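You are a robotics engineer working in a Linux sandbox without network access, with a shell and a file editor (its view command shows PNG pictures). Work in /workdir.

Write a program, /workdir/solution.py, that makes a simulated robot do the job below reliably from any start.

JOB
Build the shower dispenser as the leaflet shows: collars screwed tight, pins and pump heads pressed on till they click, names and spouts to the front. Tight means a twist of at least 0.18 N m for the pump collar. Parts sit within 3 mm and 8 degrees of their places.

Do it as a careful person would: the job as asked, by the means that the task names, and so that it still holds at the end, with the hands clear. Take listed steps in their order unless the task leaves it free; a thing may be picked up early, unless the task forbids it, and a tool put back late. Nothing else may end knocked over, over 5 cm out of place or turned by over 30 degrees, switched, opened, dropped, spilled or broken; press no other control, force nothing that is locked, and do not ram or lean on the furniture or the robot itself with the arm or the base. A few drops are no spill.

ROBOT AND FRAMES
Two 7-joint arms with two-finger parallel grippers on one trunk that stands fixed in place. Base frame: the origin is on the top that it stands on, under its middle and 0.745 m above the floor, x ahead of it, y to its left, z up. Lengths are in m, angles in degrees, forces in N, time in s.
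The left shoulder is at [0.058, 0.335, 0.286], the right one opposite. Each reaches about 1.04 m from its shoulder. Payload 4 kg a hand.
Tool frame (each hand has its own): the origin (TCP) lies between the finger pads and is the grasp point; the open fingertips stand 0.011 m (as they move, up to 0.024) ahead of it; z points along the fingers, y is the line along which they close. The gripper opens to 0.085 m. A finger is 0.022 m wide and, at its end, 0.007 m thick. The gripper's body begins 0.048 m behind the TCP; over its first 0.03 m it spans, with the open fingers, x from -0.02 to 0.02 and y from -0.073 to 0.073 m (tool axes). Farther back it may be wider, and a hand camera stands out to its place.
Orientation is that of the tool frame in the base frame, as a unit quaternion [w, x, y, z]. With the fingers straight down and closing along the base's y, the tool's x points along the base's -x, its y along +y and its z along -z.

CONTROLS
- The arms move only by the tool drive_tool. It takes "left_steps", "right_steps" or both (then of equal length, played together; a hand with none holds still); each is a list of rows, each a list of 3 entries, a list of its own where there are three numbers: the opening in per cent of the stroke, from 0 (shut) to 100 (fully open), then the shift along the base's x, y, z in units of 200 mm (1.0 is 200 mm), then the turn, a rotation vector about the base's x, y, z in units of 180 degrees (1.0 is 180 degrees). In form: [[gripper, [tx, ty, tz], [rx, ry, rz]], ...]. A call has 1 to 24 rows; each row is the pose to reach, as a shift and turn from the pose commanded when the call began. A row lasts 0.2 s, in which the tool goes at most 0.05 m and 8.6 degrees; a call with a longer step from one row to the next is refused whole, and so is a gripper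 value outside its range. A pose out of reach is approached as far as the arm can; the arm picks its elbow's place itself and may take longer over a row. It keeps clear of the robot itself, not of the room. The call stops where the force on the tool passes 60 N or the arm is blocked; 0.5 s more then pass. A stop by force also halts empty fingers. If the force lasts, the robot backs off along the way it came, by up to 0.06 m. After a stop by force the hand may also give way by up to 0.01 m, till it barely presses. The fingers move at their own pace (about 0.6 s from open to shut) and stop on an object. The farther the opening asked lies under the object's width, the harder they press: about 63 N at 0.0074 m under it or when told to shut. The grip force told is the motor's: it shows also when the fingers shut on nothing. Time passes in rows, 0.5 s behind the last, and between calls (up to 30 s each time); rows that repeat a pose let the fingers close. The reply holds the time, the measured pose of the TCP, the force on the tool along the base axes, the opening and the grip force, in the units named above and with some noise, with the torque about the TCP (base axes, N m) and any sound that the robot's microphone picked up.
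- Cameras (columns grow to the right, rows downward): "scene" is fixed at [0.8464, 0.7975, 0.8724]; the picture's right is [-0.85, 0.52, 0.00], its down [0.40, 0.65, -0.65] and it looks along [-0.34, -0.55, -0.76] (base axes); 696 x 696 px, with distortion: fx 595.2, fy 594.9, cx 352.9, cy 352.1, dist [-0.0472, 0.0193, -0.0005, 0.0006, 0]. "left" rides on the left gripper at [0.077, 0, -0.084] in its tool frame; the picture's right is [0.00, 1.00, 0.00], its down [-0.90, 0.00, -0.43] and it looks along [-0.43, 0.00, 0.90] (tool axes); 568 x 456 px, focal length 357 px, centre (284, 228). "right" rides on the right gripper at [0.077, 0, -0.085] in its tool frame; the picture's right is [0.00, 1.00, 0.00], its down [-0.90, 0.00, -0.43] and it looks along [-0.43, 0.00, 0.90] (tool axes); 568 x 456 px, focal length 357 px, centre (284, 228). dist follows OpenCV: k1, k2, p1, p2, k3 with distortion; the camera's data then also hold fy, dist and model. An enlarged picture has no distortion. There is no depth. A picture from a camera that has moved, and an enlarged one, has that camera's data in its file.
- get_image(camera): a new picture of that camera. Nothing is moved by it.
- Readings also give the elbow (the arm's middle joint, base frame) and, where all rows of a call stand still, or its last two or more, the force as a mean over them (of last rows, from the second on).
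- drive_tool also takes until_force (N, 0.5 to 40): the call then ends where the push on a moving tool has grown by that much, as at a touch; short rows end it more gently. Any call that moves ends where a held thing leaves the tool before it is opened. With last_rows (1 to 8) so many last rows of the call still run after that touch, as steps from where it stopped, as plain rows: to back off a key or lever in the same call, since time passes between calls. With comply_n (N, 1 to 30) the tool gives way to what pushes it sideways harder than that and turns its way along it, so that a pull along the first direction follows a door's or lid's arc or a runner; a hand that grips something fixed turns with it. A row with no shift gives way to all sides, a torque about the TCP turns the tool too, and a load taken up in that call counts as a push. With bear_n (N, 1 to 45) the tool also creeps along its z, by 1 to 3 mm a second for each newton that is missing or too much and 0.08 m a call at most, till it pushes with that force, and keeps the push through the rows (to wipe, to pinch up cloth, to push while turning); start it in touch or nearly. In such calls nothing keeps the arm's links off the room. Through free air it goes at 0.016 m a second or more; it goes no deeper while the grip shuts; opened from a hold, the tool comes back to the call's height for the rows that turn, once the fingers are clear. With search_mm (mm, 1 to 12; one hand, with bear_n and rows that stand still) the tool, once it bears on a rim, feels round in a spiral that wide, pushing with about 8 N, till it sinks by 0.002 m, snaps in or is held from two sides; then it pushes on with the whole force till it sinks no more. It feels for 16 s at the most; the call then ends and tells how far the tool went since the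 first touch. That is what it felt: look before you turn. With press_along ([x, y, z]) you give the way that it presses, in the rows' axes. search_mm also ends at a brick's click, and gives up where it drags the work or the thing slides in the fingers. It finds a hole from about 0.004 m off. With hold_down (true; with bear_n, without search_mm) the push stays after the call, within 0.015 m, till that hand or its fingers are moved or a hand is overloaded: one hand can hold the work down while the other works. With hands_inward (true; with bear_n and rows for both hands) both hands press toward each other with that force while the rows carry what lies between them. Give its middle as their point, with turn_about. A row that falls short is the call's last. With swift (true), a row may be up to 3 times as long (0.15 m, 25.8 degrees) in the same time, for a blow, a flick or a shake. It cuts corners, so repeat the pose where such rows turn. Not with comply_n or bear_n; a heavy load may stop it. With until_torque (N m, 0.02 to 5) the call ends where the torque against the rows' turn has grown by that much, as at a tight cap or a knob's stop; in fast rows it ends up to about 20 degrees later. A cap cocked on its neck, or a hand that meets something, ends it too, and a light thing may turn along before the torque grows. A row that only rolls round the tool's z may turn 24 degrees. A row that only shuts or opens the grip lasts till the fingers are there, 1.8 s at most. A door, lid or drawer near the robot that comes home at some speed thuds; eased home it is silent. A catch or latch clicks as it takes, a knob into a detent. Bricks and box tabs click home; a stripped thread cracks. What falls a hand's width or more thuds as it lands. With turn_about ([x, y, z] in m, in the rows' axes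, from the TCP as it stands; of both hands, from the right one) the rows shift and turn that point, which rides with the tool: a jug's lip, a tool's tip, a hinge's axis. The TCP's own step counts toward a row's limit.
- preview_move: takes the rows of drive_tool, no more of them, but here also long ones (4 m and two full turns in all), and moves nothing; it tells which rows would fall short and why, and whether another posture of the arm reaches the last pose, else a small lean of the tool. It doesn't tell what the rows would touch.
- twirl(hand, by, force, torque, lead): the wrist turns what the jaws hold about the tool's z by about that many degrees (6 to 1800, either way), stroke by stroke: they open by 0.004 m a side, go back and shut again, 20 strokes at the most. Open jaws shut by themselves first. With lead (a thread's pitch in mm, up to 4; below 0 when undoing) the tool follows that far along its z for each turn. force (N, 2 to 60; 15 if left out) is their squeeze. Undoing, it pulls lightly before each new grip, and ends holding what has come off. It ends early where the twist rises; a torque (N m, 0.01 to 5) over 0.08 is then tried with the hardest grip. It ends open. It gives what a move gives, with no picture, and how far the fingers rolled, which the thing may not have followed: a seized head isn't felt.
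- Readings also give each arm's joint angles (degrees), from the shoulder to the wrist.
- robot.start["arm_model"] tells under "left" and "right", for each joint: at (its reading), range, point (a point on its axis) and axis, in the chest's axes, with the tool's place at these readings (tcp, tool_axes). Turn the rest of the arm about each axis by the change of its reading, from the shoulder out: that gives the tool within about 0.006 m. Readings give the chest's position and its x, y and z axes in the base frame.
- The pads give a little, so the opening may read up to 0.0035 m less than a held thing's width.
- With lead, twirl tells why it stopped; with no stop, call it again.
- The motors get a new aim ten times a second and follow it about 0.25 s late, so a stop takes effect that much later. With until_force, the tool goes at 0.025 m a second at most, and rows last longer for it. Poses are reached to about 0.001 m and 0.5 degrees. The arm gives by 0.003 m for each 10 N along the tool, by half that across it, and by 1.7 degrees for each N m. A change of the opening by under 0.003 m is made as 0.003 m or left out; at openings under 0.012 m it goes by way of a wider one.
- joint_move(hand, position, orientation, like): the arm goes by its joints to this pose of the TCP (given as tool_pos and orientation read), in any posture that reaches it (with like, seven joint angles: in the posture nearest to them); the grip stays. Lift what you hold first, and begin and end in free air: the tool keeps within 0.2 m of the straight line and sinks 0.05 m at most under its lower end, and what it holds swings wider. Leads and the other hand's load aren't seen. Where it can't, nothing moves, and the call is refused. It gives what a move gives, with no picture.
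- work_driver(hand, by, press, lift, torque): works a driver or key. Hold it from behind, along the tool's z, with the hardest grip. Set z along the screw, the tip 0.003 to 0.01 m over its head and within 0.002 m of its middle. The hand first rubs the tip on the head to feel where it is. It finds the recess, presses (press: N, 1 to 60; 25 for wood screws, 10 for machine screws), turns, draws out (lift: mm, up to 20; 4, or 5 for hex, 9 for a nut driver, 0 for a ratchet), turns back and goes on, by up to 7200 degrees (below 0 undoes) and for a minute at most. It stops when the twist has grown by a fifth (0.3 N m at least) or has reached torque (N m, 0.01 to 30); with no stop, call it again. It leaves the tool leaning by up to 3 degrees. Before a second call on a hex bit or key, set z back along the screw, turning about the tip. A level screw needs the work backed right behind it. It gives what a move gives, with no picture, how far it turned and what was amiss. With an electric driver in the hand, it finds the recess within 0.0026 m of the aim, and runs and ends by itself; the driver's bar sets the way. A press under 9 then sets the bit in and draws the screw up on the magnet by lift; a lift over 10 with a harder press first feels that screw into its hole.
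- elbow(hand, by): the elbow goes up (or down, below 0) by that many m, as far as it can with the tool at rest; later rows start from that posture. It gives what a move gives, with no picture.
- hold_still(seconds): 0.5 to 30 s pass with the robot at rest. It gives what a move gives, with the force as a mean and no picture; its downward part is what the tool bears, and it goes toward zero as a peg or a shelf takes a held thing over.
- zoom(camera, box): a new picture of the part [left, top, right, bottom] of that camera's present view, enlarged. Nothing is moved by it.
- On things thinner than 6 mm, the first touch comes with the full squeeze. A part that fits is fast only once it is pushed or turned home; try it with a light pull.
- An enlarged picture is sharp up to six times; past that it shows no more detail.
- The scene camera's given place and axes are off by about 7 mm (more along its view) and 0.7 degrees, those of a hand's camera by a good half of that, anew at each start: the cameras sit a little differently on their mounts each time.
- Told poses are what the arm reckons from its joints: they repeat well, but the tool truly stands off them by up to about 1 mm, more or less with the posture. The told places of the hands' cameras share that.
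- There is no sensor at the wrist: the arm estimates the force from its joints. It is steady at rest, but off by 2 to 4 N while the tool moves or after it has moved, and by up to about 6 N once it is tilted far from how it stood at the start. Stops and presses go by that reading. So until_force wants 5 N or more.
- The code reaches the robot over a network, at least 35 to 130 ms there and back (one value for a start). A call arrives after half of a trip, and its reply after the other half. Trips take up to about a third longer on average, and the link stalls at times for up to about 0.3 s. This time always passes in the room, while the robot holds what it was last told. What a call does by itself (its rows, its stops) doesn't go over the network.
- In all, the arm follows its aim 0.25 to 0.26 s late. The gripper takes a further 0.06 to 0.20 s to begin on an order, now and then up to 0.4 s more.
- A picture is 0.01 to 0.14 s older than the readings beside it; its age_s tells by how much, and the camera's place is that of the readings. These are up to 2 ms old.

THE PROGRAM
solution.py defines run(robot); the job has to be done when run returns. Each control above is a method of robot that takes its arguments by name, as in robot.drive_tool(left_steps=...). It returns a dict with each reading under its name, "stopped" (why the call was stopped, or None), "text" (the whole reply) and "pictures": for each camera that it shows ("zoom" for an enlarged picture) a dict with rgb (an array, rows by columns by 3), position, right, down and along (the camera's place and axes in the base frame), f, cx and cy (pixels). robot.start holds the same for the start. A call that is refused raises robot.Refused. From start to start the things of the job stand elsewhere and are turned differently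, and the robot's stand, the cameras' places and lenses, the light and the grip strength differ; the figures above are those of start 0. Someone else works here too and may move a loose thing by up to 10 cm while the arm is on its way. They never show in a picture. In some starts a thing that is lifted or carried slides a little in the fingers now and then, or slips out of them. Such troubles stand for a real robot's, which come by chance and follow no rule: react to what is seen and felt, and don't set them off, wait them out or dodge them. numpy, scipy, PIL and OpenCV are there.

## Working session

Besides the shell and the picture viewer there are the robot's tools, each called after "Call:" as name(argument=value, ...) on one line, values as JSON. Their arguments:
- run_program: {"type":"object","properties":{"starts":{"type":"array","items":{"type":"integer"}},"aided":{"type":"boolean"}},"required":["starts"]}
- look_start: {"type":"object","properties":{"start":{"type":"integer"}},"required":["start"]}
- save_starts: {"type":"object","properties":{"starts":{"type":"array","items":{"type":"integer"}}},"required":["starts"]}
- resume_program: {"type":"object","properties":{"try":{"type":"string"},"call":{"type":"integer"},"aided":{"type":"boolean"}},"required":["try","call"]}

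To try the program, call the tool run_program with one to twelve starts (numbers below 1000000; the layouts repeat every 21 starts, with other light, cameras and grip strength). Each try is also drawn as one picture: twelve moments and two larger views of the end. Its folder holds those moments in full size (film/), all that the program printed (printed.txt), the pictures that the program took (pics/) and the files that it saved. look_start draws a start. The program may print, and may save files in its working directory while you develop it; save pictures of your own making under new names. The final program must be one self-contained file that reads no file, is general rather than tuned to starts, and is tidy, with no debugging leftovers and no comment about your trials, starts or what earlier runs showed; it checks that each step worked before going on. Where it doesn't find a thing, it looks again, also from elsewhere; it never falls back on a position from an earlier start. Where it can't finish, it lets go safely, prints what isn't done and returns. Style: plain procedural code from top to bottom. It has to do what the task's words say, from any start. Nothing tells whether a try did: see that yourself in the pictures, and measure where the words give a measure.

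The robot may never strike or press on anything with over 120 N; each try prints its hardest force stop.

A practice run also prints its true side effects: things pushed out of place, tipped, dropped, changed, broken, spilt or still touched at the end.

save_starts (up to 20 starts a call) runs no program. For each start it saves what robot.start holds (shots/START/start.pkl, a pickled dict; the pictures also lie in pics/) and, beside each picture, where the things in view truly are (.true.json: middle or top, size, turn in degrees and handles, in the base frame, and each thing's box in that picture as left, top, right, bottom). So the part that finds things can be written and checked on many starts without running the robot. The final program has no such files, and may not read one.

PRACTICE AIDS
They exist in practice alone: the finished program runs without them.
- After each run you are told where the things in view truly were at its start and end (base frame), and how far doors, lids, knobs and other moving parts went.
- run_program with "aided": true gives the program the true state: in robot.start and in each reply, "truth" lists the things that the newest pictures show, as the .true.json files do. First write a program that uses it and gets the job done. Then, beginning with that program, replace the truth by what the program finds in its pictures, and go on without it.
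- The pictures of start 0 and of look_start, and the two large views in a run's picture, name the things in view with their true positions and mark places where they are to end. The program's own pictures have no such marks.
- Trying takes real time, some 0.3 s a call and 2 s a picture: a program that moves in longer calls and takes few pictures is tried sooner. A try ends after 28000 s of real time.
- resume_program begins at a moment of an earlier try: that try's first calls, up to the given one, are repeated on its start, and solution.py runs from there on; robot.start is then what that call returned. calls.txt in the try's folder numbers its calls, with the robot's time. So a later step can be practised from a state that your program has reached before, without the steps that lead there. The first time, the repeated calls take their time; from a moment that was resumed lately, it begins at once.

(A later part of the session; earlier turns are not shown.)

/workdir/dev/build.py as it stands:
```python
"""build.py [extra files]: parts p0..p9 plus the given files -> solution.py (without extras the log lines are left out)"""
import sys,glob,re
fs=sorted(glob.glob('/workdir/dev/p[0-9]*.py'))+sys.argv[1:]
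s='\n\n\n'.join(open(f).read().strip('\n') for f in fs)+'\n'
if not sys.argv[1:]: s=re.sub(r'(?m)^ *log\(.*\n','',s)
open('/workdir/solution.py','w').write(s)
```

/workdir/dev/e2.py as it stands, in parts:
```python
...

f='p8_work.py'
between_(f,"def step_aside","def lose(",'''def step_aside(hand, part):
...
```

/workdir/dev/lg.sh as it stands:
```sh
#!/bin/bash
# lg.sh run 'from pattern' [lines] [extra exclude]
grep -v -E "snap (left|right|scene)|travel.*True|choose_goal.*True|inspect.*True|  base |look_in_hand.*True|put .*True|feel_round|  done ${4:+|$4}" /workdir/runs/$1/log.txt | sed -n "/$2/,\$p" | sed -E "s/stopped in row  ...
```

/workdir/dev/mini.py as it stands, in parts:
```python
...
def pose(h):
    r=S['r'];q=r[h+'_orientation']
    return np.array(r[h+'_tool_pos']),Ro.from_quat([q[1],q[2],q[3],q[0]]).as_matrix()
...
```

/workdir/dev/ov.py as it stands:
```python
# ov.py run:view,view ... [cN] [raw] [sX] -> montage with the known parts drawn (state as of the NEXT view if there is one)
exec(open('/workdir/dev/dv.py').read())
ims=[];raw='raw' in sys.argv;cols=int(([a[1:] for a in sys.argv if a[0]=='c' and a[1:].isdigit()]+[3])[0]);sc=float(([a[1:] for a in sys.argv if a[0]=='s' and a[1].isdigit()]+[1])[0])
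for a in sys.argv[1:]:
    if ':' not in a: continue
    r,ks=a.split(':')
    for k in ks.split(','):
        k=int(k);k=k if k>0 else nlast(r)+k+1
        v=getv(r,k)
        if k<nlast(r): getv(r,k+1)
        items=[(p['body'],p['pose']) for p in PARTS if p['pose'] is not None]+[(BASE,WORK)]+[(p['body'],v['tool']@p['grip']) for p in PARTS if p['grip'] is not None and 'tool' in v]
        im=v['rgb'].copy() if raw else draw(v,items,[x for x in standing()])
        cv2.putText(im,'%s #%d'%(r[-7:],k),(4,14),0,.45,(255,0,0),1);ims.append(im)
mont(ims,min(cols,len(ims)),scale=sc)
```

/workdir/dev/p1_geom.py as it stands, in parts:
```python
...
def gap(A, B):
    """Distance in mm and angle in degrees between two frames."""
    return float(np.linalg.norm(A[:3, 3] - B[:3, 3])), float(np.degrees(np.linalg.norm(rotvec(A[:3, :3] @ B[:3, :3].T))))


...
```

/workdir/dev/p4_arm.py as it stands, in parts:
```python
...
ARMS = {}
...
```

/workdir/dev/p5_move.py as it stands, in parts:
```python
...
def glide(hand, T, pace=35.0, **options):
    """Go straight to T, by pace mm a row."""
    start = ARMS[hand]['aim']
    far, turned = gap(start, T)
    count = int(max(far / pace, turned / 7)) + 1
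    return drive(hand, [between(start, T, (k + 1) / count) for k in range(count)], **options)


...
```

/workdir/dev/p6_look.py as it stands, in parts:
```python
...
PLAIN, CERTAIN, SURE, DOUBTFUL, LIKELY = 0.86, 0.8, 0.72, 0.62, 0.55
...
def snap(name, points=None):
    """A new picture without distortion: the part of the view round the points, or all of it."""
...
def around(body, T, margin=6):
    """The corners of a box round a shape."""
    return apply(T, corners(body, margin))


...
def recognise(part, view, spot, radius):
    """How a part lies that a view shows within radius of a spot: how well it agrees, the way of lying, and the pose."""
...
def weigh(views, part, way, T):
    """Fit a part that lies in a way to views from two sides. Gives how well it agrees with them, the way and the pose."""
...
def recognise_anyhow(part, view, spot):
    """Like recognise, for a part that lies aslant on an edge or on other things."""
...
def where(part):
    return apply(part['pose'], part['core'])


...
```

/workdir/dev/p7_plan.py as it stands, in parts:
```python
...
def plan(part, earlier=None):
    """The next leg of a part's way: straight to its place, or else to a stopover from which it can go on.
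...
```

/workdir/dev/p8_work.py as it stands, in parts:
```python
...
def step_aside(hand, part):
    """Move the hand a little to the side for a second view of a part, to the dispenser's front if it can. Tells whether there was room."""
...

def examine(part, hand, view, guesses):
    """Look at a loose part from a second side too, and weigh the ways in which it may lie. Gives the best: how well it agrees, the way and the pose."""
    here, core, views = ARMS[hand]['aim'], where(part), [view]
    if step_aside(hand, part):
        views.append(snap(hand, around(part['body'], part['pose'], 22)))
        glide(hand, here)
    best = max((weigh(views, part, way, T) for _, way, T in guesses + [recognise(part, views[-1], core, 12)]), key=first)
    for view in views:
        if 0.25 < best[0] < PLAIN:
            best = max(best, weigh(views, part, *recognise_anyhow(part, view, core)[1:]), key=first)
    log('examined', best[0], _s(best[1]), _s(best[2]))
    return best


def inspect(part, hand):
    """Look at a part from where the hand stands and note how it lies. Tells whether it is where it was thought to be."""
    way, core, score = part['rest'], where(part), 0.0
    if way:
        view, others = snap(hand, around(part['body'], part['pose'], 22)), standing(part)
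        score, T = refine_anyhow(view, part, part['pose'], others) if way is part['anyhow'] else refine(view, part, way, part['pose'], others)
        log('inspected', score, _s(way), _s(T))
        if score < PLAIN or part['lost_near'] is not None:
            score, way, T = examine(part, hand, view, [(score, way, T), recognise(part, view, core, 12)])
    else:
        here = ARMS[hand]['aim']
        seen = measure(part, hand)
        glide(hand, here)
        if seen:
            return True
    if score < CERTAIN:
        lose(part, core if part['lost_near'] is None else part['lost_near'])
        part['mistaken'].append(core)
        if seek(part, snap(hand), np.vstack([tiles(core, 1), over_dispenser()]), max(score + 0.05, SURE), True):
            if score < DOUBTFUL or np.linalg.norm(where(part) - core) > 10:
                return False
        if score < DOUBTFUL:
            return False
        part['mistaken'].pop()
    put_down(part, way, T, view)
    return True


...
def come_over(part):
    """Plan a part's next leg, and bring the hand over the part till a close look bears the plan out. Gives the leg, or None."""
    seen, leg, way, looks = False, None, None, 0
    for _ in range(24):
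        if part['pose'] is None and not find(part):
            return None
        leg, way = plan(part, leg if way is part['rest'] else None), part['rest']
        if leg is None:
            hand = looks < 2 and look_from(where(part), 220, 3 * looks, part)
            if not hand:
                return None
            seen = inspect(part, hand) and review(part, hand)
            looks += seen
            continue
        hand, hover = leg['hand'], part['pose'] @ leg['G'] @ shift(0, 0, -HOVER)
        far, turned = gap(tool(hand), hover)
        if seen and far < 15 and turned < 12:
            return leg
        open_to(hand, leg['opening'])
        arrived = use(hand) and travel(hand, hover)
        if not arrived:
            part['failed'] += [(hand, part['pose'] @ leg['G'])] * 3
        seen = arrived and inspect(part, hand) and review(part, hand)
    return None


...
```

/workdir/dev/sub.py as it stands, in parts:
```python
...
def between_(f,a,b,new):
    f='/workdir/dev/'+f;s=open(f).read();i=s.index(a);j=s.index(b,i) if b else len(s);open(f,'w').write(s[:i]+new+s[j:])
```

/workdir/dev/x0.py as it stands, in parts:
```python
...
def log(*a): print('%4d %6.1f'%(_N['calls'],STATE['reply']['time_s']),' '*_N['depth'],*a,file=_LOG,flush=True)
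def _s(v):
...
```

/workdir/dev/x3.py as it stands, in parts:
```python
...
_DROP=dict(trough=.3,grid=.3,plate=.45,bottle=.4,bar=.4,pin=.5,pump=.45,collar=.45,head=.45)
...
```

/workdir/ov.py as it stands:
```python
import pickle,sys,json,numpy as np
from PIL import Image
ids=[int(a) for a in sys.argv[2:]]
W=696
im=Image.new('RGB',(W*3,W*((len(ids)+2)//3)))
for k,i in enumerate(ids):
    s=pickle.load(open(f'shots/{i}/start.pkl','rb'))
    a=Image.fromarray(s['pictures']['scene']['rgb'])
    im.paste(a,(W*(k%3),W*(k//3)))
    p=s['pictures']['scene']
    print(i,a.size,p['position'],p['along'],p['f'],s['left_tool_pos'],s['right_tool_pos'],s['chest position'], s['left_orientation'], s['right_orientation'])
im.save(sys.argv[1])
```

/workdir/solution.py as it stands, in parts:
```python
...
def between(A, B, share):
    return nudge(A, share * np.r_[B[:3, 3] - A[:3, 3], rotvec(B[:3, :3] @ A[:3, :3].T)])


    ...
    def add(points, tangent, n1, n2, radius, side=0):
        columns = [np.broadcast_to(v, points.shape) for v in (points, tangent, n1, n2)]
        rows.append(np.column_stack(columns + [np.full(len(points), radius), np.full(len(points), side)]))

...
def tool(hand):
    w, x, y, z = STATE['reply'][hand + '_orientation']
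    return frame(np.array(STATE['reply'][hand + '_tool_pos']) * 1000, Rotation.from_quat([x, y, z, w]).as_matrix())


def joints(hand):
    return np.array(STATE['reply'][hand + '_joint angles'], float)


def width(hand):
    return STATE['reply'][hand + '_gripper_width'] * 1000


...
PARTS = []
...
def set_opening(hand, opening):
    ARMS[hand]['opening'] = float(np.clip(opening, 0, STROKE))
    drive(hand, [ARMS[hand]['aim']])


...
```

```bash
cd /workdir; python - <<'E'
import sys;sys.path.insert(0,'dev');from sub import *
f='p8_work.py'
between_(f,"def examine(","def inspect(",'''def examine(part, hand, view, way, T):
    """Look at a loose part from a second side too, and see whether it lies otherwise than at T. Gives how well it agrees, the way and the pose."""
    here, core, views = ARMS[hand]['aim'], where(part), [view]
    if step_aside(hand, part):
        views.append(snap(hand, around(part['body'], part['pose'], 22)))
        glide(hand, here)
    best = noted = weigh(views, part, way, T)
    for view in views:
        best = max(best, weigh(views, part, *recognise(part, view, core, 12)[1:]), key=first)
    for view in views:
        if 0.25 < best[0] < PLAIN:
            best = max(best, weigh(views, part, *recognise_anyhow(part, view, core)[1:]), key=first)
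    log('examined', noted[0], best[0], _s(best[1]), _s(best[2]))
    return best if best[0] > noted[0] + 0.04 else noted


''')
sub(f,"examine(part, hand, view, [(score, way, T), recognise(part, view, core, 12)])","examine(part, hand, view, way, T)")
sub(f,"    seen, leg, way, looks = False, None, None, 0","    seen, leg, before, looks = False, None, None, 0")
sub(f,"        leg, way = plan(part, leg if way is part['rest'] else None), part['rest']","        leg, before = plan(part, leg if leg and max(gap(before, part['pose'])) < 20 else None), part['pose']")
E
for s in 12 15 17 19 13; do echo == $s; dev/lg.sh 021_start$s '===== drip trough' 3000 | grep -B1 -E "examined|seek|measured .* 0\.[0-7]|find " | grep -v '^--' | cut -c1-110| head -24; grep END runs/021_start$s/log.txt; done
```

```text
== 12
 136 197.0 short 2.38
 145 204.1 measured W[ 30. -62.6 11.6 -0.4 0.1 0.3] 0.92
 167 245.8 short 0.84
 177 254.1 measured W[29.3 0.4 11.9 0.1 0.4 0.2] 0.95
 199 282.1 short 1.32
 208 290.4 measured W[31.3 62.2 11.9 -0.1 -1.9 0.1] 0.96
 230 320.8 short -0.01
 239 327.9 measured W[ -0.6 -62.1 5.3 0.1 0.2 89.3] 0.95
 261 356.4 short -0.15
 270 362.9 measured W[-0.2 0.2 5.9 0. 0.2 89.7] 0.95
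 292 391.7 short -0.22
 301 398.2 measured W[-0.3 62.3 6. 0.2 0.2 89.5] 0.96
 358 468.9 short 0.68
 367 476.5 measured W[ 0.4 -100.3 95.4 0.4 0.8 0.2] 0.98
 400 545.4 recognise second pin left [ 176.01 -133.17 19.5 ] 12 -> (0.90,way1,W[ -20.3 -335.1 7.3 20.3 89.9 50
 400 545.4 examined 0.89 way1 W[ -20.3 -335. 7.2 -3. 89.9 26.8]
 424 579.6 short 7.55
 433 586.8 measured W[ 1. 99.5 104. -1.8 0. 0.2] 0.96
 477 640.5 short 0.62
 486 647.6 measured W[ -0.5 -62.1 110.1 0. 0.1 0.2] 0.94
 506 677.2 short -0.49
 515 684.4 measured W[ 0.4 1.5 110.9 0.6 -0.1 0. ] 0.95
 535 712.4 short -0.39
 544 719.0 measured W[ 0.2 62.7 111. 0.3 0. 0.3] 0.95
 821 1267.5  END cpu 161.690342987
== 15
 104 161.4 MOVED drive_tool drip grid [60. 0. 22.] -> [61. 0. 20.] tilt 1 0 yaw -90.0 -90.0 in tool [ 0. -0. 2
 112 167.2 measured W[61.1 -0.3 9.5 -0.4 0.9 0.1] 0.94
 135 202.5 short 1.82
 144 210.0 measured W[ 29.9 -61.8 11.6 -0.5 -0.1 0.6] 0.92
 167 247.0 short 1.69
 176 253.8 measured W[30.1 0.5 11.8 -0. 0.5 0. ] 0.90
 199 287.0 MOVED drive_tool name plate [29. 62. 29.] -> [29. 63. 27.] tilt 0 0 yaw 90.0 90.0 in tool [-1. -0. 
 207 292.7 measured W[29.6 61.7 12.3 -0.5 0.1 0.2] 0.87
 229 321.6 short -0.14
 238 328.3 measured W[ 0.2 -62.3 6.4 0.2 -0.1 90.2] 0.92
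 260 357.1 short 0.91
 269 363.8 measured W[-0.6 0.1 5.8 0.2 -0.1 90.2] 0.94
 291 392.2 short 0.23
 300 399.1 measured W[ 0.1 61.6 5.5 0. 0.1 0.5] 0.95
 357 462.8 short 0.02
 366 469.7 measured W[ 0.3 -100.2 95.6 0.2 1.8 0.5] 0.93
 423 601.4 recognise second pin left [515.05 -0.34 19.5 ] 12 -> (0.86,way1,W[ 26.6 -213.3 7.4 2.9 89.6 32.7])
 423 601.4 examined 0.87 way1 W[ 26.3 -213.3 7.4 0.7 89.7 30.5]
 448 635.8 short 1.14
 457 643.1 measured W[ 0. 99.9 96.4 0.2 -0.8 -0.3] 0.96
 466 652.5 measured W[ 0. 99.8 96.3 0.5 -0.5 0.3] 0.98
 474 662.3 press second pin -> None cpu1.1
 480 665.8 measured W[ 0.1 99.5 93.7 -0.5 0.1 0.2] 0.97
 501 695.9 MOVED drive_tool dosing pump [ 2. -62. 80.] -> [ -0. -63. 79.] tilt 0 0 yaw 60.0 58.0 in tool [-2. 
 856 1335.1  END cpu 196.12333612
== 17
 120 219.6 short 1.03
 129 226.4 measured W[60.3 -0. 5.8 0. 0.3 -0.3] 0.99
 152 272.0 MOVED drive_tool drip grid [60. -2. 20.] -> [58. -1. 20.] tilt 0 0 yaw 89.0 90.0 in tool [-0. 3. 15
 159 276.3 measured W[61.5 0.1 9.6 0.4 -0.5 0. ] 0.85
 170 297.3 recognise_anyhow green name plate right [ 655.18 -128.94 29.99] -> (0.92,way-1,W[ 170.3 -337.3 -0.1
 170 297.3 examined 0.90 way-1 W[ 170.5 -338.6 -2.8 1.4 -1. -0.4]
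 220 368.9 MOVED drive_tool name plate [29. -0. 29.] -> [29. 1. 27.] tilt 0 0 yaw 90.0 90.0 in tool [-1. 0. 2.
 228 374.4 measured W[29.7 -0. 12.6 -0.1 -0. 0.2] 0.91
 281 441.0 short 0.21
 290 447.2 measured W[ -0.5 -61.6 6.1 0.4 0.2 0.7] 0.92
 312 476.2 short -0.44
 321 482.7 measured W[-0.3 -0.2 5.7 0.1 -0.1 90.4] 0.94
 343 510.5 short -0.58
 352 517.2 measured W[ 0.3 61.7 5.3 0. 0. -0.1] 0.95
 373 542.3 short -0.16
 382 549.0 measured W[-0.2 0.2 89. -0.1 1.8 0. ] 0.97
 409 579.4 short -0.74
 418 586.3 measured W[ -0.2 -100.2 95.4 -0.3 1.1 0.1] 0.93
 451 648.9 recognise second pin left [517.03 1.78 19.5 ] 12 -> (0.91,way1,W[ 37.6 -205.1 7. -164.5 89.7 45.7])
 451 648.9 examined 0.90 way1 W[ 37.6 -205.2 7. 80.7 89.7 -69.1]
 474 681.2 short 7.49
 483 688.0 measured W[ 0.1 100.3 104. 0.2 0.1 -0. ] 0.98
 501 707.3 press second pin -> None cpu1.2
 507 710.6 measured W[ 0.2 100. 94.6 0.1 -0.1 0.3] 0.98
 864 1337.7  END cpu 222.707112691
== 19
 236 366.1 short 1.42
 245 373.4 measured W[ 30.3 -62.9 12.2 -0.2 0.3 -0. ] 0.88
 265 396.9 short 2.04
 274 403.9 measured W[30.1 -0.2 12.2 -0.3 0.2 -0.2] 0.89
 296 429.6 short 1.47
 305 436.6 measured W[30.2 61.8 12.2 0.4 0.4 -0.3] 0.92
 327 467.5 short 0.25
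 336 474.3 measured W[ -0.3 -61.9 6. -0. 0.1 88.5] 0.93
 358 504.1 short 0.03
 367 511.0 measured W[-0.1 0. 6.2 -0. 0.1 89.5] 0.93
 389 540.2 short -0.07
 398 547.1 measured W[-0.2 62.3 5.6 0.1 -0. 89.7] 0.94
 419 572.6 short 0.01
 428 579.3 measured W[ 0. 0.9 90.9 -0.6 0.1 179.9] 0.88
 454 617.0 short -0.01
 463 623.9 measured W[ 0.2 -100.3 95.3 -0.3 0.5 0.2] 0.97
 499 706.3 short 6.38
 508 713.2 measured W[ -0.3 100. 102. 1.4 -0.5 0.1] 0.94
 555 776.7 short 1.08
 564 783.8 measured W[ 0.7 -62.3 111.2 -0.2 0.3 -0.5] 0.95
 584 813.5 short 0.21
 593 820.4 measured W[ 0. -0.5 111.3 -0.2 0.1 0. ] 0.92
 613 848.6 short -0.52
 622 855.4 measured W[ 0.1 61.9 111.4 -0. 0.2 0.3] 0.91
 904 1417.3  END cpu 279.125445227
== 13
 74 125.5 short 0.24
 83 132.7 measured W[ 60. 0.5 6. -0.1 0.3 179.9] 0.99
 105 160.1 short 1.31
 114 167.4 measured W[ 61.1 0.8 9.8 -0.1 0.1 -179.8] 0.96
 228 297.1 short -0.04
 237 303.9 measured W[ -0.4 -62.4 5.6 0. 0.3 89.1] 0.93
 271 369.2 recognise orange bottle left [ 306.23 -177.91 34. ] 12 -> (0.92,way1,W[ 76.2 -237.5 21.6 73.6 89.9 
 271 369.2 examined 0.95 way1 W[ 35.2 -307.9 21.8 -74.6 89.9 -14.6]
 349 472.6 short -0.16
 358 479.1 measured W[ 0. -1. 90.4 0.2 1.3 179.8] 0.92
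 385 514.6 short 0.26
 394 521.8 measured W[ -0.2 -100.4 96.1 -1.2 1.1 0.1] 0.99
 427 595.9 recognise second pin left [ 331.26 -117.92 19.5 ] 12 -> (0.91,way1,W[ 33.6 -202.1 7.6 -155.4 89.8 8
 427 595.9 examined 0.90 way1 W[ 33.6 -202.4 7.7 -152.7 89.8 87.2]
 451 629.8 short 7.28
 460 636.5 measured W[ 0.2 100.1 103.9 0.8 0.8 -0.4] 0.99
 468 645.0 measured W[ 0.4 100. 103.3 0.6 0.8 0. ] 1.0
 479 656.5 press second pin -> None cpu1.1
 485 660.0 measured W[ -0.1 100.5 94.4 0.9 0.5 0.1] 1.0
 505 690.1 short 0.48
 514 697.0 measured W[ -0.1 -62.2 110.8 0.1 -0.2 -0. ] 0.96
 534 725.9 short 0.37
 543 732.6 measured W[ 0.2 0.4 110.6 0. -0.2 0.1] 0.95
 563 760.3 short -0.39
 876 1355.7  END cpu 161.410139918
```

```bash
cd /workdir; dev/lg.sh 021_start17 '===== green name' 22 | cut -c1-140; python dev/ov.py 021_start17:$(grep -B8 "examined 0.90.*way-1" runs/021_start17/log.txt | grep -o '#[0-9]*' | tr -d '#' | paste -sd,) c2
```

```text
 159 276.3 ===== green name plate
 159 276.3 plan green name plate ('right', '3.9', 21.0, 'W[ 171. -338. 44.4 -179.8 0.1 90. ]', 'W[ 30. -62. 56.9 -180. 0. 90. ]', '1.7', Fal
 166 293.2 inspected 0.77 way0 W[ 170.4 -337.8 -0.5 -0.1 0.1 0.3]
 166 293.2 recognise green name plate right [ 655.18 -128.94 29.99] 12 -> (0.78,way0,W[ 170.4 -337.7 -0.5 -0.1 0.1 0.3])
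 170 297.3 recognise green name plate right [ 655.18 -128.94 29.99] 12 -> (0.89,way0,W[ 170.7 -338.3 -0.5 -0.1 0.1 -0.3])
 170 297.3 recognise_anyhow green name plate right [ 655.18 -128.94 29.99] -> (0.92,way-1,W[ 170.3 -337.3 -0.1 1.6 -0.5 -0.7]) cpu2.8
 170 297.3 examined 0.90 way-1 W[ 170.5 -338.6 -2.8 1.4 -1. -0.4]
 172 302.1 plan green name plate ('right', '2.4', 21.0, 'W[ 169.7 -339.7 42.2 178.9 -1.4 89.7]', 'W[ 30. -62. 56.9 -180. 0. 90. ]', '1.7', F
 175 305.7 last look 0.96 0.79 (0.21, 0.69)
 179 310.9 take green name plate leg -> True
 187 320.4 ## drive_tool {'stopped': 'the force on the tool changed by as much as was asked; the commanded pose now l'} [0.7, 1.0, 0.8] 0.00
 188 328.4 ## drive_tool {'stopped': 'SANK, 'the right tool went since the first touch': [-0.00, -0.00, 0.00]} [0.6, 1.1, 0.5] 0.00 47.3
 188 328.4 short 1.35
 189 329.7 MOVED drive_tool name plate [ 30. -62. 31.] -> [ 30. -62. 27.] tilt 1 0 yaw 90.0 90.0 in tool [-0. -0. 4.] dist 31
 197 335.1 measured W[ 29.8 -61.8 13.2 -0. -0.2 -0. ] 0.89
 197 335.1 ===== orange name plate
 197 335.1 plan orange name plate ('left', '3.7', 21.0, 'W[ 170.9 -174.6 45. -179.9 0.1 -90. ]', 'W[ 30.1 0. 56.9 -180. 0. -90. ]', '1.7', F
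 204 349.7 inspected 0.99 way0 W[ 170.9 -174. 0. 0.1 -0.1 -0.2]
 205 349.7 plan orange name plate ('left', '2.4', 21.0, 'W[ 170.8 -174. 45. -179.9 0.1 -90.2]', 'W[ 30.1 0. 56.9 -180. 0. -90. ]', '1.7', Fa
 208 353.5 last look 0.99 1.0 (0.31, 0.18)
 212 358.7 take orange name plate leg -> True
 219 367.6 short 1.88
```

View /workdir/m.png

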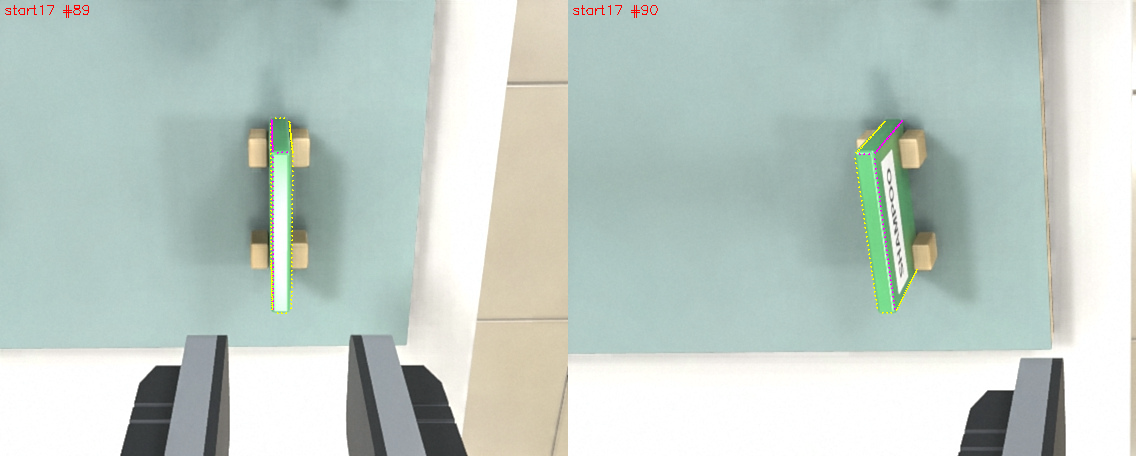

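```bash
cd /workdir; python - <<'E'
import sys;sys.path.insert(0,'dev');from sub import *
f='p8_work.py'
sub(f,"""            best = max(best, weigh(views, part, *recognise_anyhow(part, view, core)[1:]), key=first)
""","""            aslant = weigh(views, part, *recognise_anyhow(part, view, core)[1:])
            if aslant[0] > best[0] and max(gap(aslant[2], best[2])) > 4:
                best = aslant
""")
s=open('dev/x3.py').read()
a=s.index('_DROP=');b=s.index('def due')
s=s[:a]+'''_DROP=dict(trough=.3,grid=.3,plate=.33,bottle=.3,bar=.35,pin=.4,pump=.33,collar=.33,head=.4)
_tried=set();_swing=swing;_glide=glide
def _fate(phase):
    p=next((p for p in PARTS if p['grip'] is not None),None)
    if p is None or p['name'] in _tried: return None
    rd=_rd.Random(str(_N['seed'])+p['name'])
    if rd.random()>_DROP[p['kind']] or rd.choice(['swing']*5+['lift']*2+['down1']*2+['down2'])!=phase: return None
    _tried.add(p['name']);return p,rd.random(),phase
def _drop(hand,p,u,phase):
    o=ARMS[hand]['opening'];log('INJECT',p['name'],phase,'u%.2f'%u,_s(tool(hand)@p['grip']))
    set_opening(hand,width(hand)+3.5);set_opening(hand,o)
    return 'dropped'
def swing(hand,q,halvings=2):
    f=_fate('swing')
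    if not f: return _swing(hand,q,halvings)
    j=joints(hand);_swing(hand,j+(.04+.9*f[1])*(q-j));return _drop(hand,*f)
def glide(hand,T,pace=35.0,**k):
    f=_fate({25:'lift',5:'down1',4:'down2'}.get(pace))
    if not f: return _glide(hand,T,pace,**k)
    _glide(hand,between(ARMS[hand]['aim'],T,f[1]),pace,**k);return _drop(hand,*f)
'''+s[b:].replace('_SALT=0','_SALT=1')
open('dev/x3.py','w').write(s)
E
python dev/build.py dev/x0.py dev/x3.py; python -c "import ast;ast.parse(open('solution.py').read())"
```

```text
(no output)
```

Call:
run_program(starts=[0,4,5,6,9,12,15,16,17,19], aided=true)

```text
start 0: the program ran to its end; ended at 1718 s after 1102 calls; force stops 0; side effects: none; picture: runs/022_start0/film.png
truly, at the start (base frame, m): refill bottle middle [0.4, 0.018, 0.064], turned 21.0 degrees; name plate middle [0.605, -0.079, 0.027], turned 90.0 degrees; dosing pump middle [0.4, 0.435, 0.078], turned 90.0 degrees; refill bottle middle [0.427, -0.202, 0.022], turned -21.0 degrees; name plate middle [0.605, 0.085, 0.027], turned 90.0 degrees; dosing pump middle [0.4, 0.517, 0.078], turned 90.0 degrees; refill bottle middle [0.4, 0.085, 0.064], turned 90.0 degrees; name plate middle [0.605, 0.003, 0.027], turned 90.0 degrees; dosing pump middle [0.4, 0.599, 0.078], turned 90.0 degrees; locking bar middle [0.59, 0.26, 0.025], turned 90.0 degrees; drip trough middle [0.468, 0.0, 0.02], turned 90.0 degrees; drip grid middle [0.572, -0.016, 0.023], turned -90.0 degrees; pump collar middle [0.482, 0.44, 0.022], turned -175.0 degrees; pump head middle [0.544, 0.435, 0.021], turned 90.0 degrees; pump collar middle [0.465, 0.517, 0.022], turned 90.0 degrees; pump head middle [0.544, 0.517, 0.021], turned 90.0 degrees
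truly, at the end (base frame, m): refill bottle middle [0.436, 0.198, 0.07], turned -91.0 degrees; name plate middle [0.466, 0.198, 0.039], turned 90.0 degrees; dosing pump middle [0.436, 0.198, 0.09], turned 93.0 degrees; refill bottle middle [0.435, 0.26, 0.07], turned -180.0 degrees; name plate middle [0.465, 0.261, 0.039], turned 90.0 degrees; dosing pump middle [0.435, 0.322, 0.09], turned 56.0 degrees; refill bottle middle [0.434, 0.322, 0.07], turned 90.0 degrees; name plate middle [0.465, 0.322, 0.039], turned 91.0 degrees; dosing pump middle [0.435, 0.26, 0.09], turned 81.0 degrees; locking bar middle [0.436, 0.26, 0.104], turned 90.0 degrees; drip trough middle [0.495, 0.26, 0.026], turned 90.0 degrees; drip grid middle [0.494, 0.259, 0.032], turned -90.0 degrees; pump collar middle [0.434, 0.322, 0.117], turned 142.0 degrees; pump head middle [0.454, 0.322, 0.153], turned 91.0 degrees; pump collar middle [0.435, 0.26, 0.117], turned 48.0 degrees; pump head middle [0.455, 0.197, 0.153], turned 89.0 degrees
Not done: []

start 4: the program ran to its end; ended at 1482 s after 1002 calls; force stops 0; side effects: none; picture: runs/022_start4/film.png
truly, at the start (base frame, m): refill bottle middle [0.216, -0.042, 0.064], turned 36.0 degrees; name plate middle [0.301, -0.272, 0.027], turned 45.0 degrees; dosing pump middle [0.52, 0.237, 0.078], turned 45.0 degrees; refill bottle middle [0.045, -0.184, 0.022], turned -81.0 degrees; name plate middle [0.417, -0.156, 0.027], turned 45.0 degrees; dosing pump middle [0.578, 0.295, 0.078], turned 45.0 degrees; refill bottle middle [0.279, 0.045, 0.064], turned -60.0 degrees; name plate middle [0.359, -0.214, 0.027], turned 45.0 degrees; dosing pump middle [0.636, 0.353, 0.078], turned 45.0 degrees; locking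 bar middle [0.53, -0.021, 0.025], turned 45.0 degrees; drip trough middle [0.26, -0.119, 0.02], turned 45.0 degrees; drip grid middle [0.313, -0.171, 0.023], turned 45.0 degrees; pump collar middle [0.566, 0.191, 0.022], turned 45.0 degrees; pump head middle [0.621, 0.135, 0.021], turned 45.0 degrees; pump collar middle [0.624, 0.249, 0.022], turned 45.0 degrees; pump head middle [0.679, 0.193, 0.021], turned 45.0 degrees
truly, at the end (base frame, m): refill bottle middle [0.377, 0.044, 0.07], turned 45.0 degrees; name plate middle [0.398, 0.023, 0.039], turned 44.0 degrees; dosing pump middle [0.465, 0.132, 0.09], turned 59.0 degrees; name plate middle [0.442, 0.067, 0.039], turned 45.0 degrees; dosing pump middle [0.422, 0.088, 0.09], turned 0.0 degrees; refill bottle middle [0.464, 0.133, 0.07], turned -45.0 degrees; name plate middle [0.486, 0.111, 0.039], turned 45.0 degrees; dosing pump middle [0.377, 0.045, 0.09], turned -9.0 degrees; locking bar middle [0.421, 0.088, 0.104], turned 45.0 degrees; drip trough middle [0.463, 0.046, 0.026], turned 45.0 degrees; drip grid middle [0.463, 0.045, 0.032], turned 45.0 degrees; pump collar middle [0.377, 0.044, 0.117], turned 1.0 degrees; pump head middle [0.478, 0.119, 0.152], turned 44.0 degrees; pump collar middle [0.464, 0.133, 0.117], turned 32.0 degrees; pump head middle [0.435, 0.075, 0.153], turned 45.0 degrees; pump collar middle [0.422, 0.089, 0.117], turned -31.0 degrees
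Not done: []

start 5: the program ran to its end; ended at 1639 s after 1029 calls; force stops 0; side effects: none; picture: runs/022_start5/film.png
truly, at the start (base frame, m): refill bottle middle [0.013, -0.177, 0.022], turned -64.0 degrees; name plate middle [0.301, -0.272, 0.027], turned 45.0 degrees; dosing pump middle [0.52, 0.237, 0.078], turned 45.0 degrees; name plate middle [0.417, -0.156, 0.027], turned 45.0 degrees; dosing pump middle [0.578, 0.295, 0.078], turned 45.0 degrees; refill bottle middle [0.272, -0.011, 0.064], turned 45.0 degrees; name plate middle [0.359, -0.214, 0.027], turned 45.0 degrees; dosing pump middle [0.636, 0.353, 0.078], turned 45.0 degrees; locking bar middle [0.53, -0.021, 0.025], turned 45.0 degrees; drip trough middle [0.26, -0.119, 0.02], turned 45.0 degrees; drip grid middle [0.313, -0.171, 0.023], turned 45.0 degrees; pump collar middle [0.566, 0.191, 0.022], turned 45.0 degrees; pump head middle [0.621, 0.135, 0.021], turned 45.0 degrees; pump collar middle [0.612, 0.235, 0.022], turned 144.0 degrees; pump head middle [0.679, 0.193, 0.021], turned 45.0 degrees; pump collar middle [0.697, 0.307, 0.022], turned -46.0 degrees
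truly, at the end (base frame, m): refill bottle middle [0.377, 0.044, 0.07], turned 135.0 degrees; name plate middle [0.398, 0.022, 0.039], turned 45.0 degrees; dosing pump middle [0.457, 0.291, 0.008], turned -36.0 degrees; refill bottle middle [0.421, 0.087, 0.07], turned 45.0 degrees; name plate middle [0.442, 0.066, 0.039], turned 45.0 degrees; dosing pump middle [0.377, 0.043, 0.09], turned 44.0 degrees; refill bottle middle [0.465, 0.131, 0.07], turned 45.0 degrees; name plate middle [0.486, 0.11, 0.039], turned 45.0 degrees; dosing pump middle [0.465, 0.131, 0.091], turned 17.0 degrees; locking bar middle [0.421, 0.087, 0.104], turned 45.0 degrees; drip trough middle [0.463, 0.045, 0.026], turned 46.0 degrees; drip grid middle [0.462, 0.045, 0.032], turned 46.0 degrees; pump collar middle [0.377, 0.044, 0.117], turned -1.0 degrees; pump head middle [0.621, 0.135, 0.021], turned 45.0 degrees; pump collar middle [0.612, 0.235, 0.022], turned 144.0 degrees; pump head middle [0.39, 0.03, 0.153], turned 45.0 degrees
Not done: ['pump of the orange bottle', 'collar of the orange bottle', 'head of the orange bottle']

start 6: the simulator could not run this start; take another

start 9: the program ran to its end; ended at 1368 s after 746 calls; force stops 0; side effects: none; picture: runs/022_start9/film.png
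truly, at the start (base frame, m): refill bottle middle [0.214, -0.069, 0.064], turned 45.0 degrees; name plate middle [0.301, -0.272, 0.027], turned 45.0 degrees; dosing pump middle [0.52, 0.237, 0.078], turned 45.0 degrees; refill bottle middle [0.048, -0.089, 0.022], turned 61.0 degrees; name plate middle [0.417, -0.156, 0.027], turned 45.0 degrees; dosing pump middle [0.578, 0.295, 0.078], turned 45.0 degrees; refill bottle middle [0.294, 0.054, 0.064], turned -39.0 degrees; name plate middle [0.359, -0.214, 0.027], turned 45.0 degrees; dosing pump middle [0.636, 0.353, 0.078], turned 45.0 degrees; locking bar middle [0.53, -0.021, 0.025], turned 45.0 degrees; drip trough middle [0.26, -0.119, 0.02], turned 45.0 degrees; drip grid middle [0.313, -0.171, 0.023], turned 45.0 degrees; pump collar middle [0.542, 0.193, 0.022], turned 31.0 degrees; pump head middle [0.621, 0.135, 0.021], turned 45.0 degrees; pump collar middle [0.624, 0.249, 0.022], turned 45.0 degrees; pump head middle [0.679, 0.193, 0.021], turned 45.0 degrees
truly, at the end (base frame, m): refill bottle middle [0.377, 0.045, 0.07], turned 45.0 degrees; name plate middle [0.398, 0.024, 0.039], turned 45.0 degrees; dosing pump middle [0.52, 0.237, 0.078], turned 45.0 degrees; refill bottle middle [0.421, 0.089, 0.07], turned 135.0 degrees; name plate middle [0.441, 0.068, 0.039], turned 45.0 degrees; dosing pump middle [0.578, 0.295, 0.078], turned 45.0 degrees; refill bottle middle [0.465, 0.133, 0.07], turned 45.0 degrees; name plate middle [0.486, 0.112, 0.039], turned 45.0 degrees; dosing pump middle [0.377, 0.044, 0.091], turned -140.0 degrees; locking bar middle [0.421, 0.088, 0.104], turned 45.0 degrees; drip trough middle [0.464, 0.047, 0.026], turned 45.0 degrees; drip grid middle [0.464,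 0.047, 0.032], turned 45.0 degrees; pump collar middle [0.542, 0.193, 0.022], turned 31.0 degrees; pump head middle [0.621, 0.135, 0.021], turned 45.0 degrees; pump collar middle [0.624, 0.249, 0.022], turned 45.0 degrees; pump head middle [0.679, 0.193, 0.021], turned 45.0 degrees
Not done: ['pump of the green bottle', 'pump of the orange bottle', 'pump of the blue bottle', 'collar of the green bottle', 'collar of the orange bottle', 'collar of the blue bottle', 'head of the green bottle', 'head of the orange bottle', 'head of the blue bottle']

start 12: the program ran to its end; ended at 1830 s after 1087 calls; force stops 0; side effects: none; picture: runs/022_start12/film.png
truly, at the start (base frame, m): refill bottle middle [0.214, -0.069, 0.064], turned 45.0 degrees; name plate middle [0.301, -0.272, 0.027], turned 45.0 degrees; dosing pump middle [0.52, 0.237, 0.078], turned 45.0 degrees; refill bottle middle [0.152, -0.107, 0.064], turned -168.0 degrees; name plate middle [0.417, -0.156, 0.027], turned 45.0 degrees; dosing pump middle [0.578, 0.295, 0.078], turned 45.0 degrees; refill bottle middle [0.257, 0.01, 0.064], turned -140.0 degrees; name plate middle [0.359, -0.214, 0.027], turned 45.0 degrees; dosing pump middle [0.636, 0.353, 0.078], turned 45.0 degrees; locking bar middle [0.53, -0.021, 0.025], turned 45.0 degrees; drip trough middle [0.26, -0.119, 0.02], turned 45.0 degrees; drip grid middle [0.313, -0.171, 0.023], turned 45.0 degrees; pump collar middle [0.566, 0.191, 0.022], turned 45.0 degrees; pump head middle [0.621, 0.135, 0.021], turned 45.0 degrees; pump collar middle [0.608, 0.242, 0.022], turned 10.0 degrees; pump head middle [0.679, 0.193, 0.021], turned 45.0 degrees
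truly, at the end (base frame, m): refill bottle middle [0.376, 0.045, 0.07], turned 135.0 degrees; name plate middle [0.398, 0.023, 0.039], turned 45.0 degrees; dosing pump middle [0.465, 0.132, 0.09], turned 16.0 degrees; refill bottle middle [0.422, 0.089, 0.07], turned -135.0 degrees; name plate middle [0.442, 0.067, 0.039], turned 45.0 degrees; dosing pump middle [0.376, 0.045, 0.09], turned 16.0 degrees; refill bottle middle [0.465, 0.133, 0.07], turned -135.0 degrees; name plate middle [0.486, 0.111, 0.039], turned 45.0 degrees; dosing pump middle [0.422, 0.088, 0.09], turned 17.0 degrees; locking bar middle [0.421, 0.089, 0.104], turned 45.0 degrees; drip trough middle [0.462, 0.045, 0.026], turned 45.0 degrees; drip grid middle [0.462, 0.046, 0.032], turned 45.0 degrees; pump collar middle [0.422, 0.089, 0.117], turned 0.0 degrees; pump head middle [0.478, 0.119, 0.153], turned 45.0 degrees; pump collar middle [0.465, 0.133, 0.117], turned -1.0 degrees; pump head middle [0.435, 0.075, 0.153], turned 44.0 degrees
Not done: ['second pin']

start 15: the program ran to its end; ended at 1687 s after 1057 calls; force stops 0; side effects: none; picture: runs/022_start15/film.png
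truly, at the start (base frame, m): refill bottle middle [0.431, -0.03, 0.064], turned -19.0 degrees; name plate middle [0.655, -0.129, 0.027], turned 90.0 degrees; dosing pump middle [0.45, 0.385, 0.078], turned 90.0 degrees; refill bottle middle [0.422, -0.148, 0.064], turned 161.0 degrees; name plate middle [0.655, 0.035, 0.027], turned 90.0 degrees; dosing pump middle [0.45, 0.467, 0.078], turned 90.0 degrees; refill bottle middle [0.45, 0.035, 0.064], turned 90.0 degrees; name plate middle [0.655, -0.047, 0.027], turned 90.0 degrees; dosing pump middle [0.45, 0.549, 0.078], turned 90.0 degrees; locking bar middle [0.64, 0.21, 0.025], turned 90.0 degrees; drip trough middle [0.518, -0.05, 0.02], turned 90.0 degrees; drip grid middle [0.599, -0.067, 0.023], turned -86.0 degrees; pump collar middle [0.529, 0.367, 0.022], turned 133.0 degrees; pump head middle [0.594, 0.385, 0.021], turned 90.0 degrees; pump collar middle [0.515, 0.467, 0.022], turned 90.0 degrees; pump head middle [0.594, 0.467, 0.021], turned 90.0 degrees
truly, at the end (base frame, m): refill bottle middle [0.485, 0.148, 0.07], turned 0.0 degrees; name plate middle [0.515, 0.147, 0.039], turned 90.0 degrees; dosing pump middle [0.485, 0.27, 0.09], turned 61.0 degrees; refill bottle middle [0.486, 0.209, 0.07], turned 180.0 degrees; name plate middle [0.515, 0.209, 0.039], turned 90.0 degrees; dosing pump middle [0.486, 0.208, 0.09], turned 57.0 degrees; name plate middle [0.515, 0.271, 0.039], turned 91.0 degrees; dosing pump middle [0.485, 0.147, 0.09], turned 60.0 degrees; locking bar middle [0.486, 0.209, 0.104], turned 90.0 degrees; drip trough middle [0.544, 0.209, 0.026], turned 90.0 degrees; drip grid middle [0.545, 0.208, 0.032], turned -90.0 degrees; pump collar middle [0.485, 0.148, 0.117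], turned 89.0 degrees; pump head middle [0.503, 0.147, 0.153], turned 90.0 degrees; pump collar middle [0.485, 0.271, 0.117], turned 76.0 degrees; pump head middle [0.504, 0.271, 0.153], turned 90.0 degrees; pump collar middle [0.486, 0.209, 0.117], turned 43.0 degrees
Not done: []

start 16: the program ran to its end; ended at 1632 s after 1077 calls; force stops 0; side effects: none; picture: runs/022_start16/film.png
truly, at the start (base frame, m): refill bottle middle [0.25, -0.104, 0.064], turned 45.0 degrees; name plate middle [0.337, -0.307, 0.027], turned 45.0 degrees; dosing pump middle [0.555, 0.202, 0.078], turned 45.0 degrees; refill bottle middle [0.148, -0.174, 0.064], turned 136.0 degrees; name plate middle [0.453, -0.191, 0.027], turned 45.0 degrees; dosing pump middle [0.613, 0.26, 0.078], turned 45.0 degrees; refill bottle middle [0.32, 0.013, 0.064], turned 146.0 degrees; name plate middle [0.395, -0.249, 0.027], turned 45.0 degrees; dosing pump middle [0.671, 0.317, 0.078], turned 45.0 degrees; locking bar middle [0.566, -0.057, 0.025], turned 45.0 degrees; drip trough middle [0.296, -0.154, 0.02], turned 45.0 degrees; drip grid middle [0.348, -0.206, 0.023], turned 45.0 degrees; pump collar middle [0.601, 0.156, 0.022], turned 45.0 degrees; pump head middle [0.663, 0.116, 0.021], turned -122.0 degrees; pump collar middle [0.676, 0.206, 0.022], turned 141.0 degrees; pump head middle [0.715, 0.158, 0.021], turned 45.0 degrees
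truly, at the end (base frame, m): refill bottle middle [0.412, 0.009, 0.07], turned 45.0 degrees; name plate middle [0.433, -0.012, 0.039], turned 45.0 degrees; dosing pump middle [0.456, 0.054, 0.09], turned 17.0 degrees; refill bottle middle [0.456, 0.054, 0.07], turned 135.0 degrees; name plate middle [0.477, 0.031, 0.039], turned 45.0 degrees; dosing pump middle [0.413, 0.008, 0.09], turned -17.0 degrees; refill bottle middle [0.5, 0.097, 0.07], turned 135.0 degrees; name plate middle [0.52, 0.076, 0.039], turned 45.0 degrees; dosing pump middle [0.501, 0.096, 0.09], turned -6.0 degrees; locking bar middle [0.536, -0.026, 0.018], turned 45.0 degrees; drip trough middle [0.498, 0.01, 0.026], turned 45.0 degrees; drip grid middle [0.498, 0.01, 0.032], turned 44.0 degrees; pump collar middle [0.456, 0.054, 0.117], turned 19.0 degrees; pump head middle [0.425, -0.005, 0.153], turned 44.0 degrees; pump collar middle [0.412, 0.009, 0.117], turned 70.0 degrees; pump head middle [0.469, 0.041, 0.153], turned 45.0 degrees
Not done: ['locking bar']

start 17: the program ran to its end; ended at 1759 s after 1124 calls; force stops 0; side effects: pumps pin on the floor; picture: runs/022_start17/film.png
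truly, at the start (base frame, m): refill bottle middle [0.45, -0.047, 0.064], turned 90.0 degrees; name plate middle [0.655, -0.129, 0.027], turned 90.0 degrees; dosing pump middle [0.45, 0.385, 0.078], turned 90.0 degrees; refill bottle middle [0.434, -0.16, 0.064], turned 161.0 degrees; name plate middle [0.655, 0.035, 0.027], turned 90.0 degrees; dosing pump middle [0.45, 0.467, 0.078], turned 90.0 degrees; refill bottle middle [0.45, 0.035, 0.064], turned 90.0 degrees; name plate middle [0.655, -0.047, 0.027], turned 90.0 degrees; dosing pump middle [0.45, 0.549, 0.078], turned 90.0 degrees; locking bar middle [0.64, 0.21, 0.025], turned 90.0 degrees; drip trough middle [0.532, -0.121, 0.02], turned 89.0 degrees; drip grid middle [0.592, -0.05, 0.023], turned 90.0 degrees; pump collar middle [0.515, 0.385, 0.022], turned 90.0 degrees; pump head middle [0.594, 0.385, 0.021], turned 90.0 degrees; pump collar middle [0.507, 0.453, 0.022], turned 1.0 degrees; pump head middle [0.594, 0.467, 0.021], turned 90.0 degrees
truly, at the end (base frame, m): refill bottle middle [0.485, 0.148, 0.07], turned 90.0 degrees; name plate middle [0.515, 0.148, 0.039], turned 90.0 degrees; dosing pump middle [0.485, 0.21, 0.09], turned 73.0 degrees; refill bottle middle [0.485, 0.21, 0.07], turned 180.0 degrees; name plate middle [0.515, 0.21, 0.039], turned 90.0 degrees; dosing pump middle [0.485, 0.273, 0.09], turned 52.0 degrees; refill bottle middle [0.485, 0.272, 0.07], turned -1.0 degrees; name plate middle [0.516, 0.272, 0.039], turned 90.0 degrees; dosing pump middle [0.486, 0.147, 0.09], turned 59.0 degrees; locking bar middle [0.664, 0.212, 0.021], turned 100.0 degrees; drip trough middle [0.545, 0.21, 0.026], turned 90.0 degrees; drip grid middle [0.544, 0.209, 0.032], turned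 90.0 degrees; pump collar middle [0.485, 0.272, 0.117], turned 79.0 degrees; pump head middle [0.504, 0.147, 0.153], turned 90.0 degrees; pump collar middle [0.485, 0.21, 0.117], turned -45.0 degrees; pump head middle [0.504, 0.21, 0.153], turned 90.0 degrees
Not done: ['locking bar', 'second pin']

start 19: the simulator could not run this start; take another
```

```bash
cd /workdir; ls runs | grep 022; for s in 0 4 5 6 9 12 15 16 17 19; do echo "== $s $(tail -1 runs/022_start$s/log.txt 2>/dev/null| cut -c1-60)"; grep -h -E "INJECT|FAILED|held thing left|Traceback" runs/022_start$s/log.txt 2>/dev/null | sed -E 's/^ *//; s/ W\[.*//; s/ of the / /; s/## .*held thing.*/REAL SLIP/; s/^[0-9]+ +[0-9.]+ +//; s/INJECT //' | paste -sd'|' ; done
```

```text
022_start0
022_start12
022_start15
022_start16
022_start17
022_start19
022_start4
022_start5
022_start6
022_start9
== 0 1102 1716.9  snap scene #315 f1808
drip trough down1 u0.35|green name plate swing u0.27|green bottle swing u0.49|locking bar lift u0.36|pump orange bottle swing u0.95|pump blue bottle lift u0.96|head green bottle down2 u0.89|head orange bottle down1 u0.86
== 4 1002 1480.8  snap scene #264 f1894
green bottle swing u0.69|orange bottle swing u0.86|pump orange bottle lift u0.93
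== 5 1029 1637.9  snap scene #294 f1976
drip trough swing u0.81|drip grid swing u0.51|green name plate swing u0.87|blue name plate down1 u0.37|green bottle swing u0.20|first pin down1 u0.46|second pin down2 u0.96|pump orange bottle swing u0.15|FAILED pump orange bottle|collar green bottle lift u0.70
== 6  322 3008.8   plan green bottle ('right', '57.2', 54.0, 'W[ 
drip trough swing u0.14|drip grid swing u0.77|FAILED drip grid|FAILED green name plate|FAILED orange name plate|FAILED blue name plate|FAILED green bottle|FAILED orange bottle
== 9  746 1367.8  snap scene #239 f2097
drip trough lift u0.98|drip grid swing u0.65|orange name plate swing u0.83|REAL SLIP|REAL SLIP|FAILED pump green bottle|FAILED pump orange bottle|FAILED pump blue bottle
== 12 1087 1829.1  snap scene #345 f1780
orange name plate swing u0.91|green bottle swing u0.80|first pin swing u0.69|second pin down2 u0.66|REAL SLIP|FAILED second pin None
== 15 1057 1686.1  snap scene #274 f1930
drip trough lift u0.35|green name plate lift u0.36|blue name plate swing u0.43|locking bar lift u0.53|collar orange bottle down2 u0.12|head orange bottle lift u0.19
== 16 1077 1630.9  snap scene #277 f2536
blue name plate swing u0.29|blue bottle lift u0.58|locking bar swing u0.31|FAILED locking bar|pump blue bottle lift u0.29|collar orange bottle swing u0.18|head blue bottle down1 u0.62
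== 17 1124 1758.0  snap scene #327 f2382
drip trough swing u0.26|blue bottle swing u0.67|second pin swing u0.13|FAILED locking bar|first pin lift u0.20|FAILED second pin None|pump orange bottle lift u0.77
== 19  588 5681.0   plan head of the blue bottle ('left', '20.8', 
FAILED drip trough|FAILED green name plate|FAILED orange name plate|FAILED blue name plate|FAILED green bottle|FAILED orange bottle|FAILED blue bottle|FAILED locking bar|FAILED first pin
```

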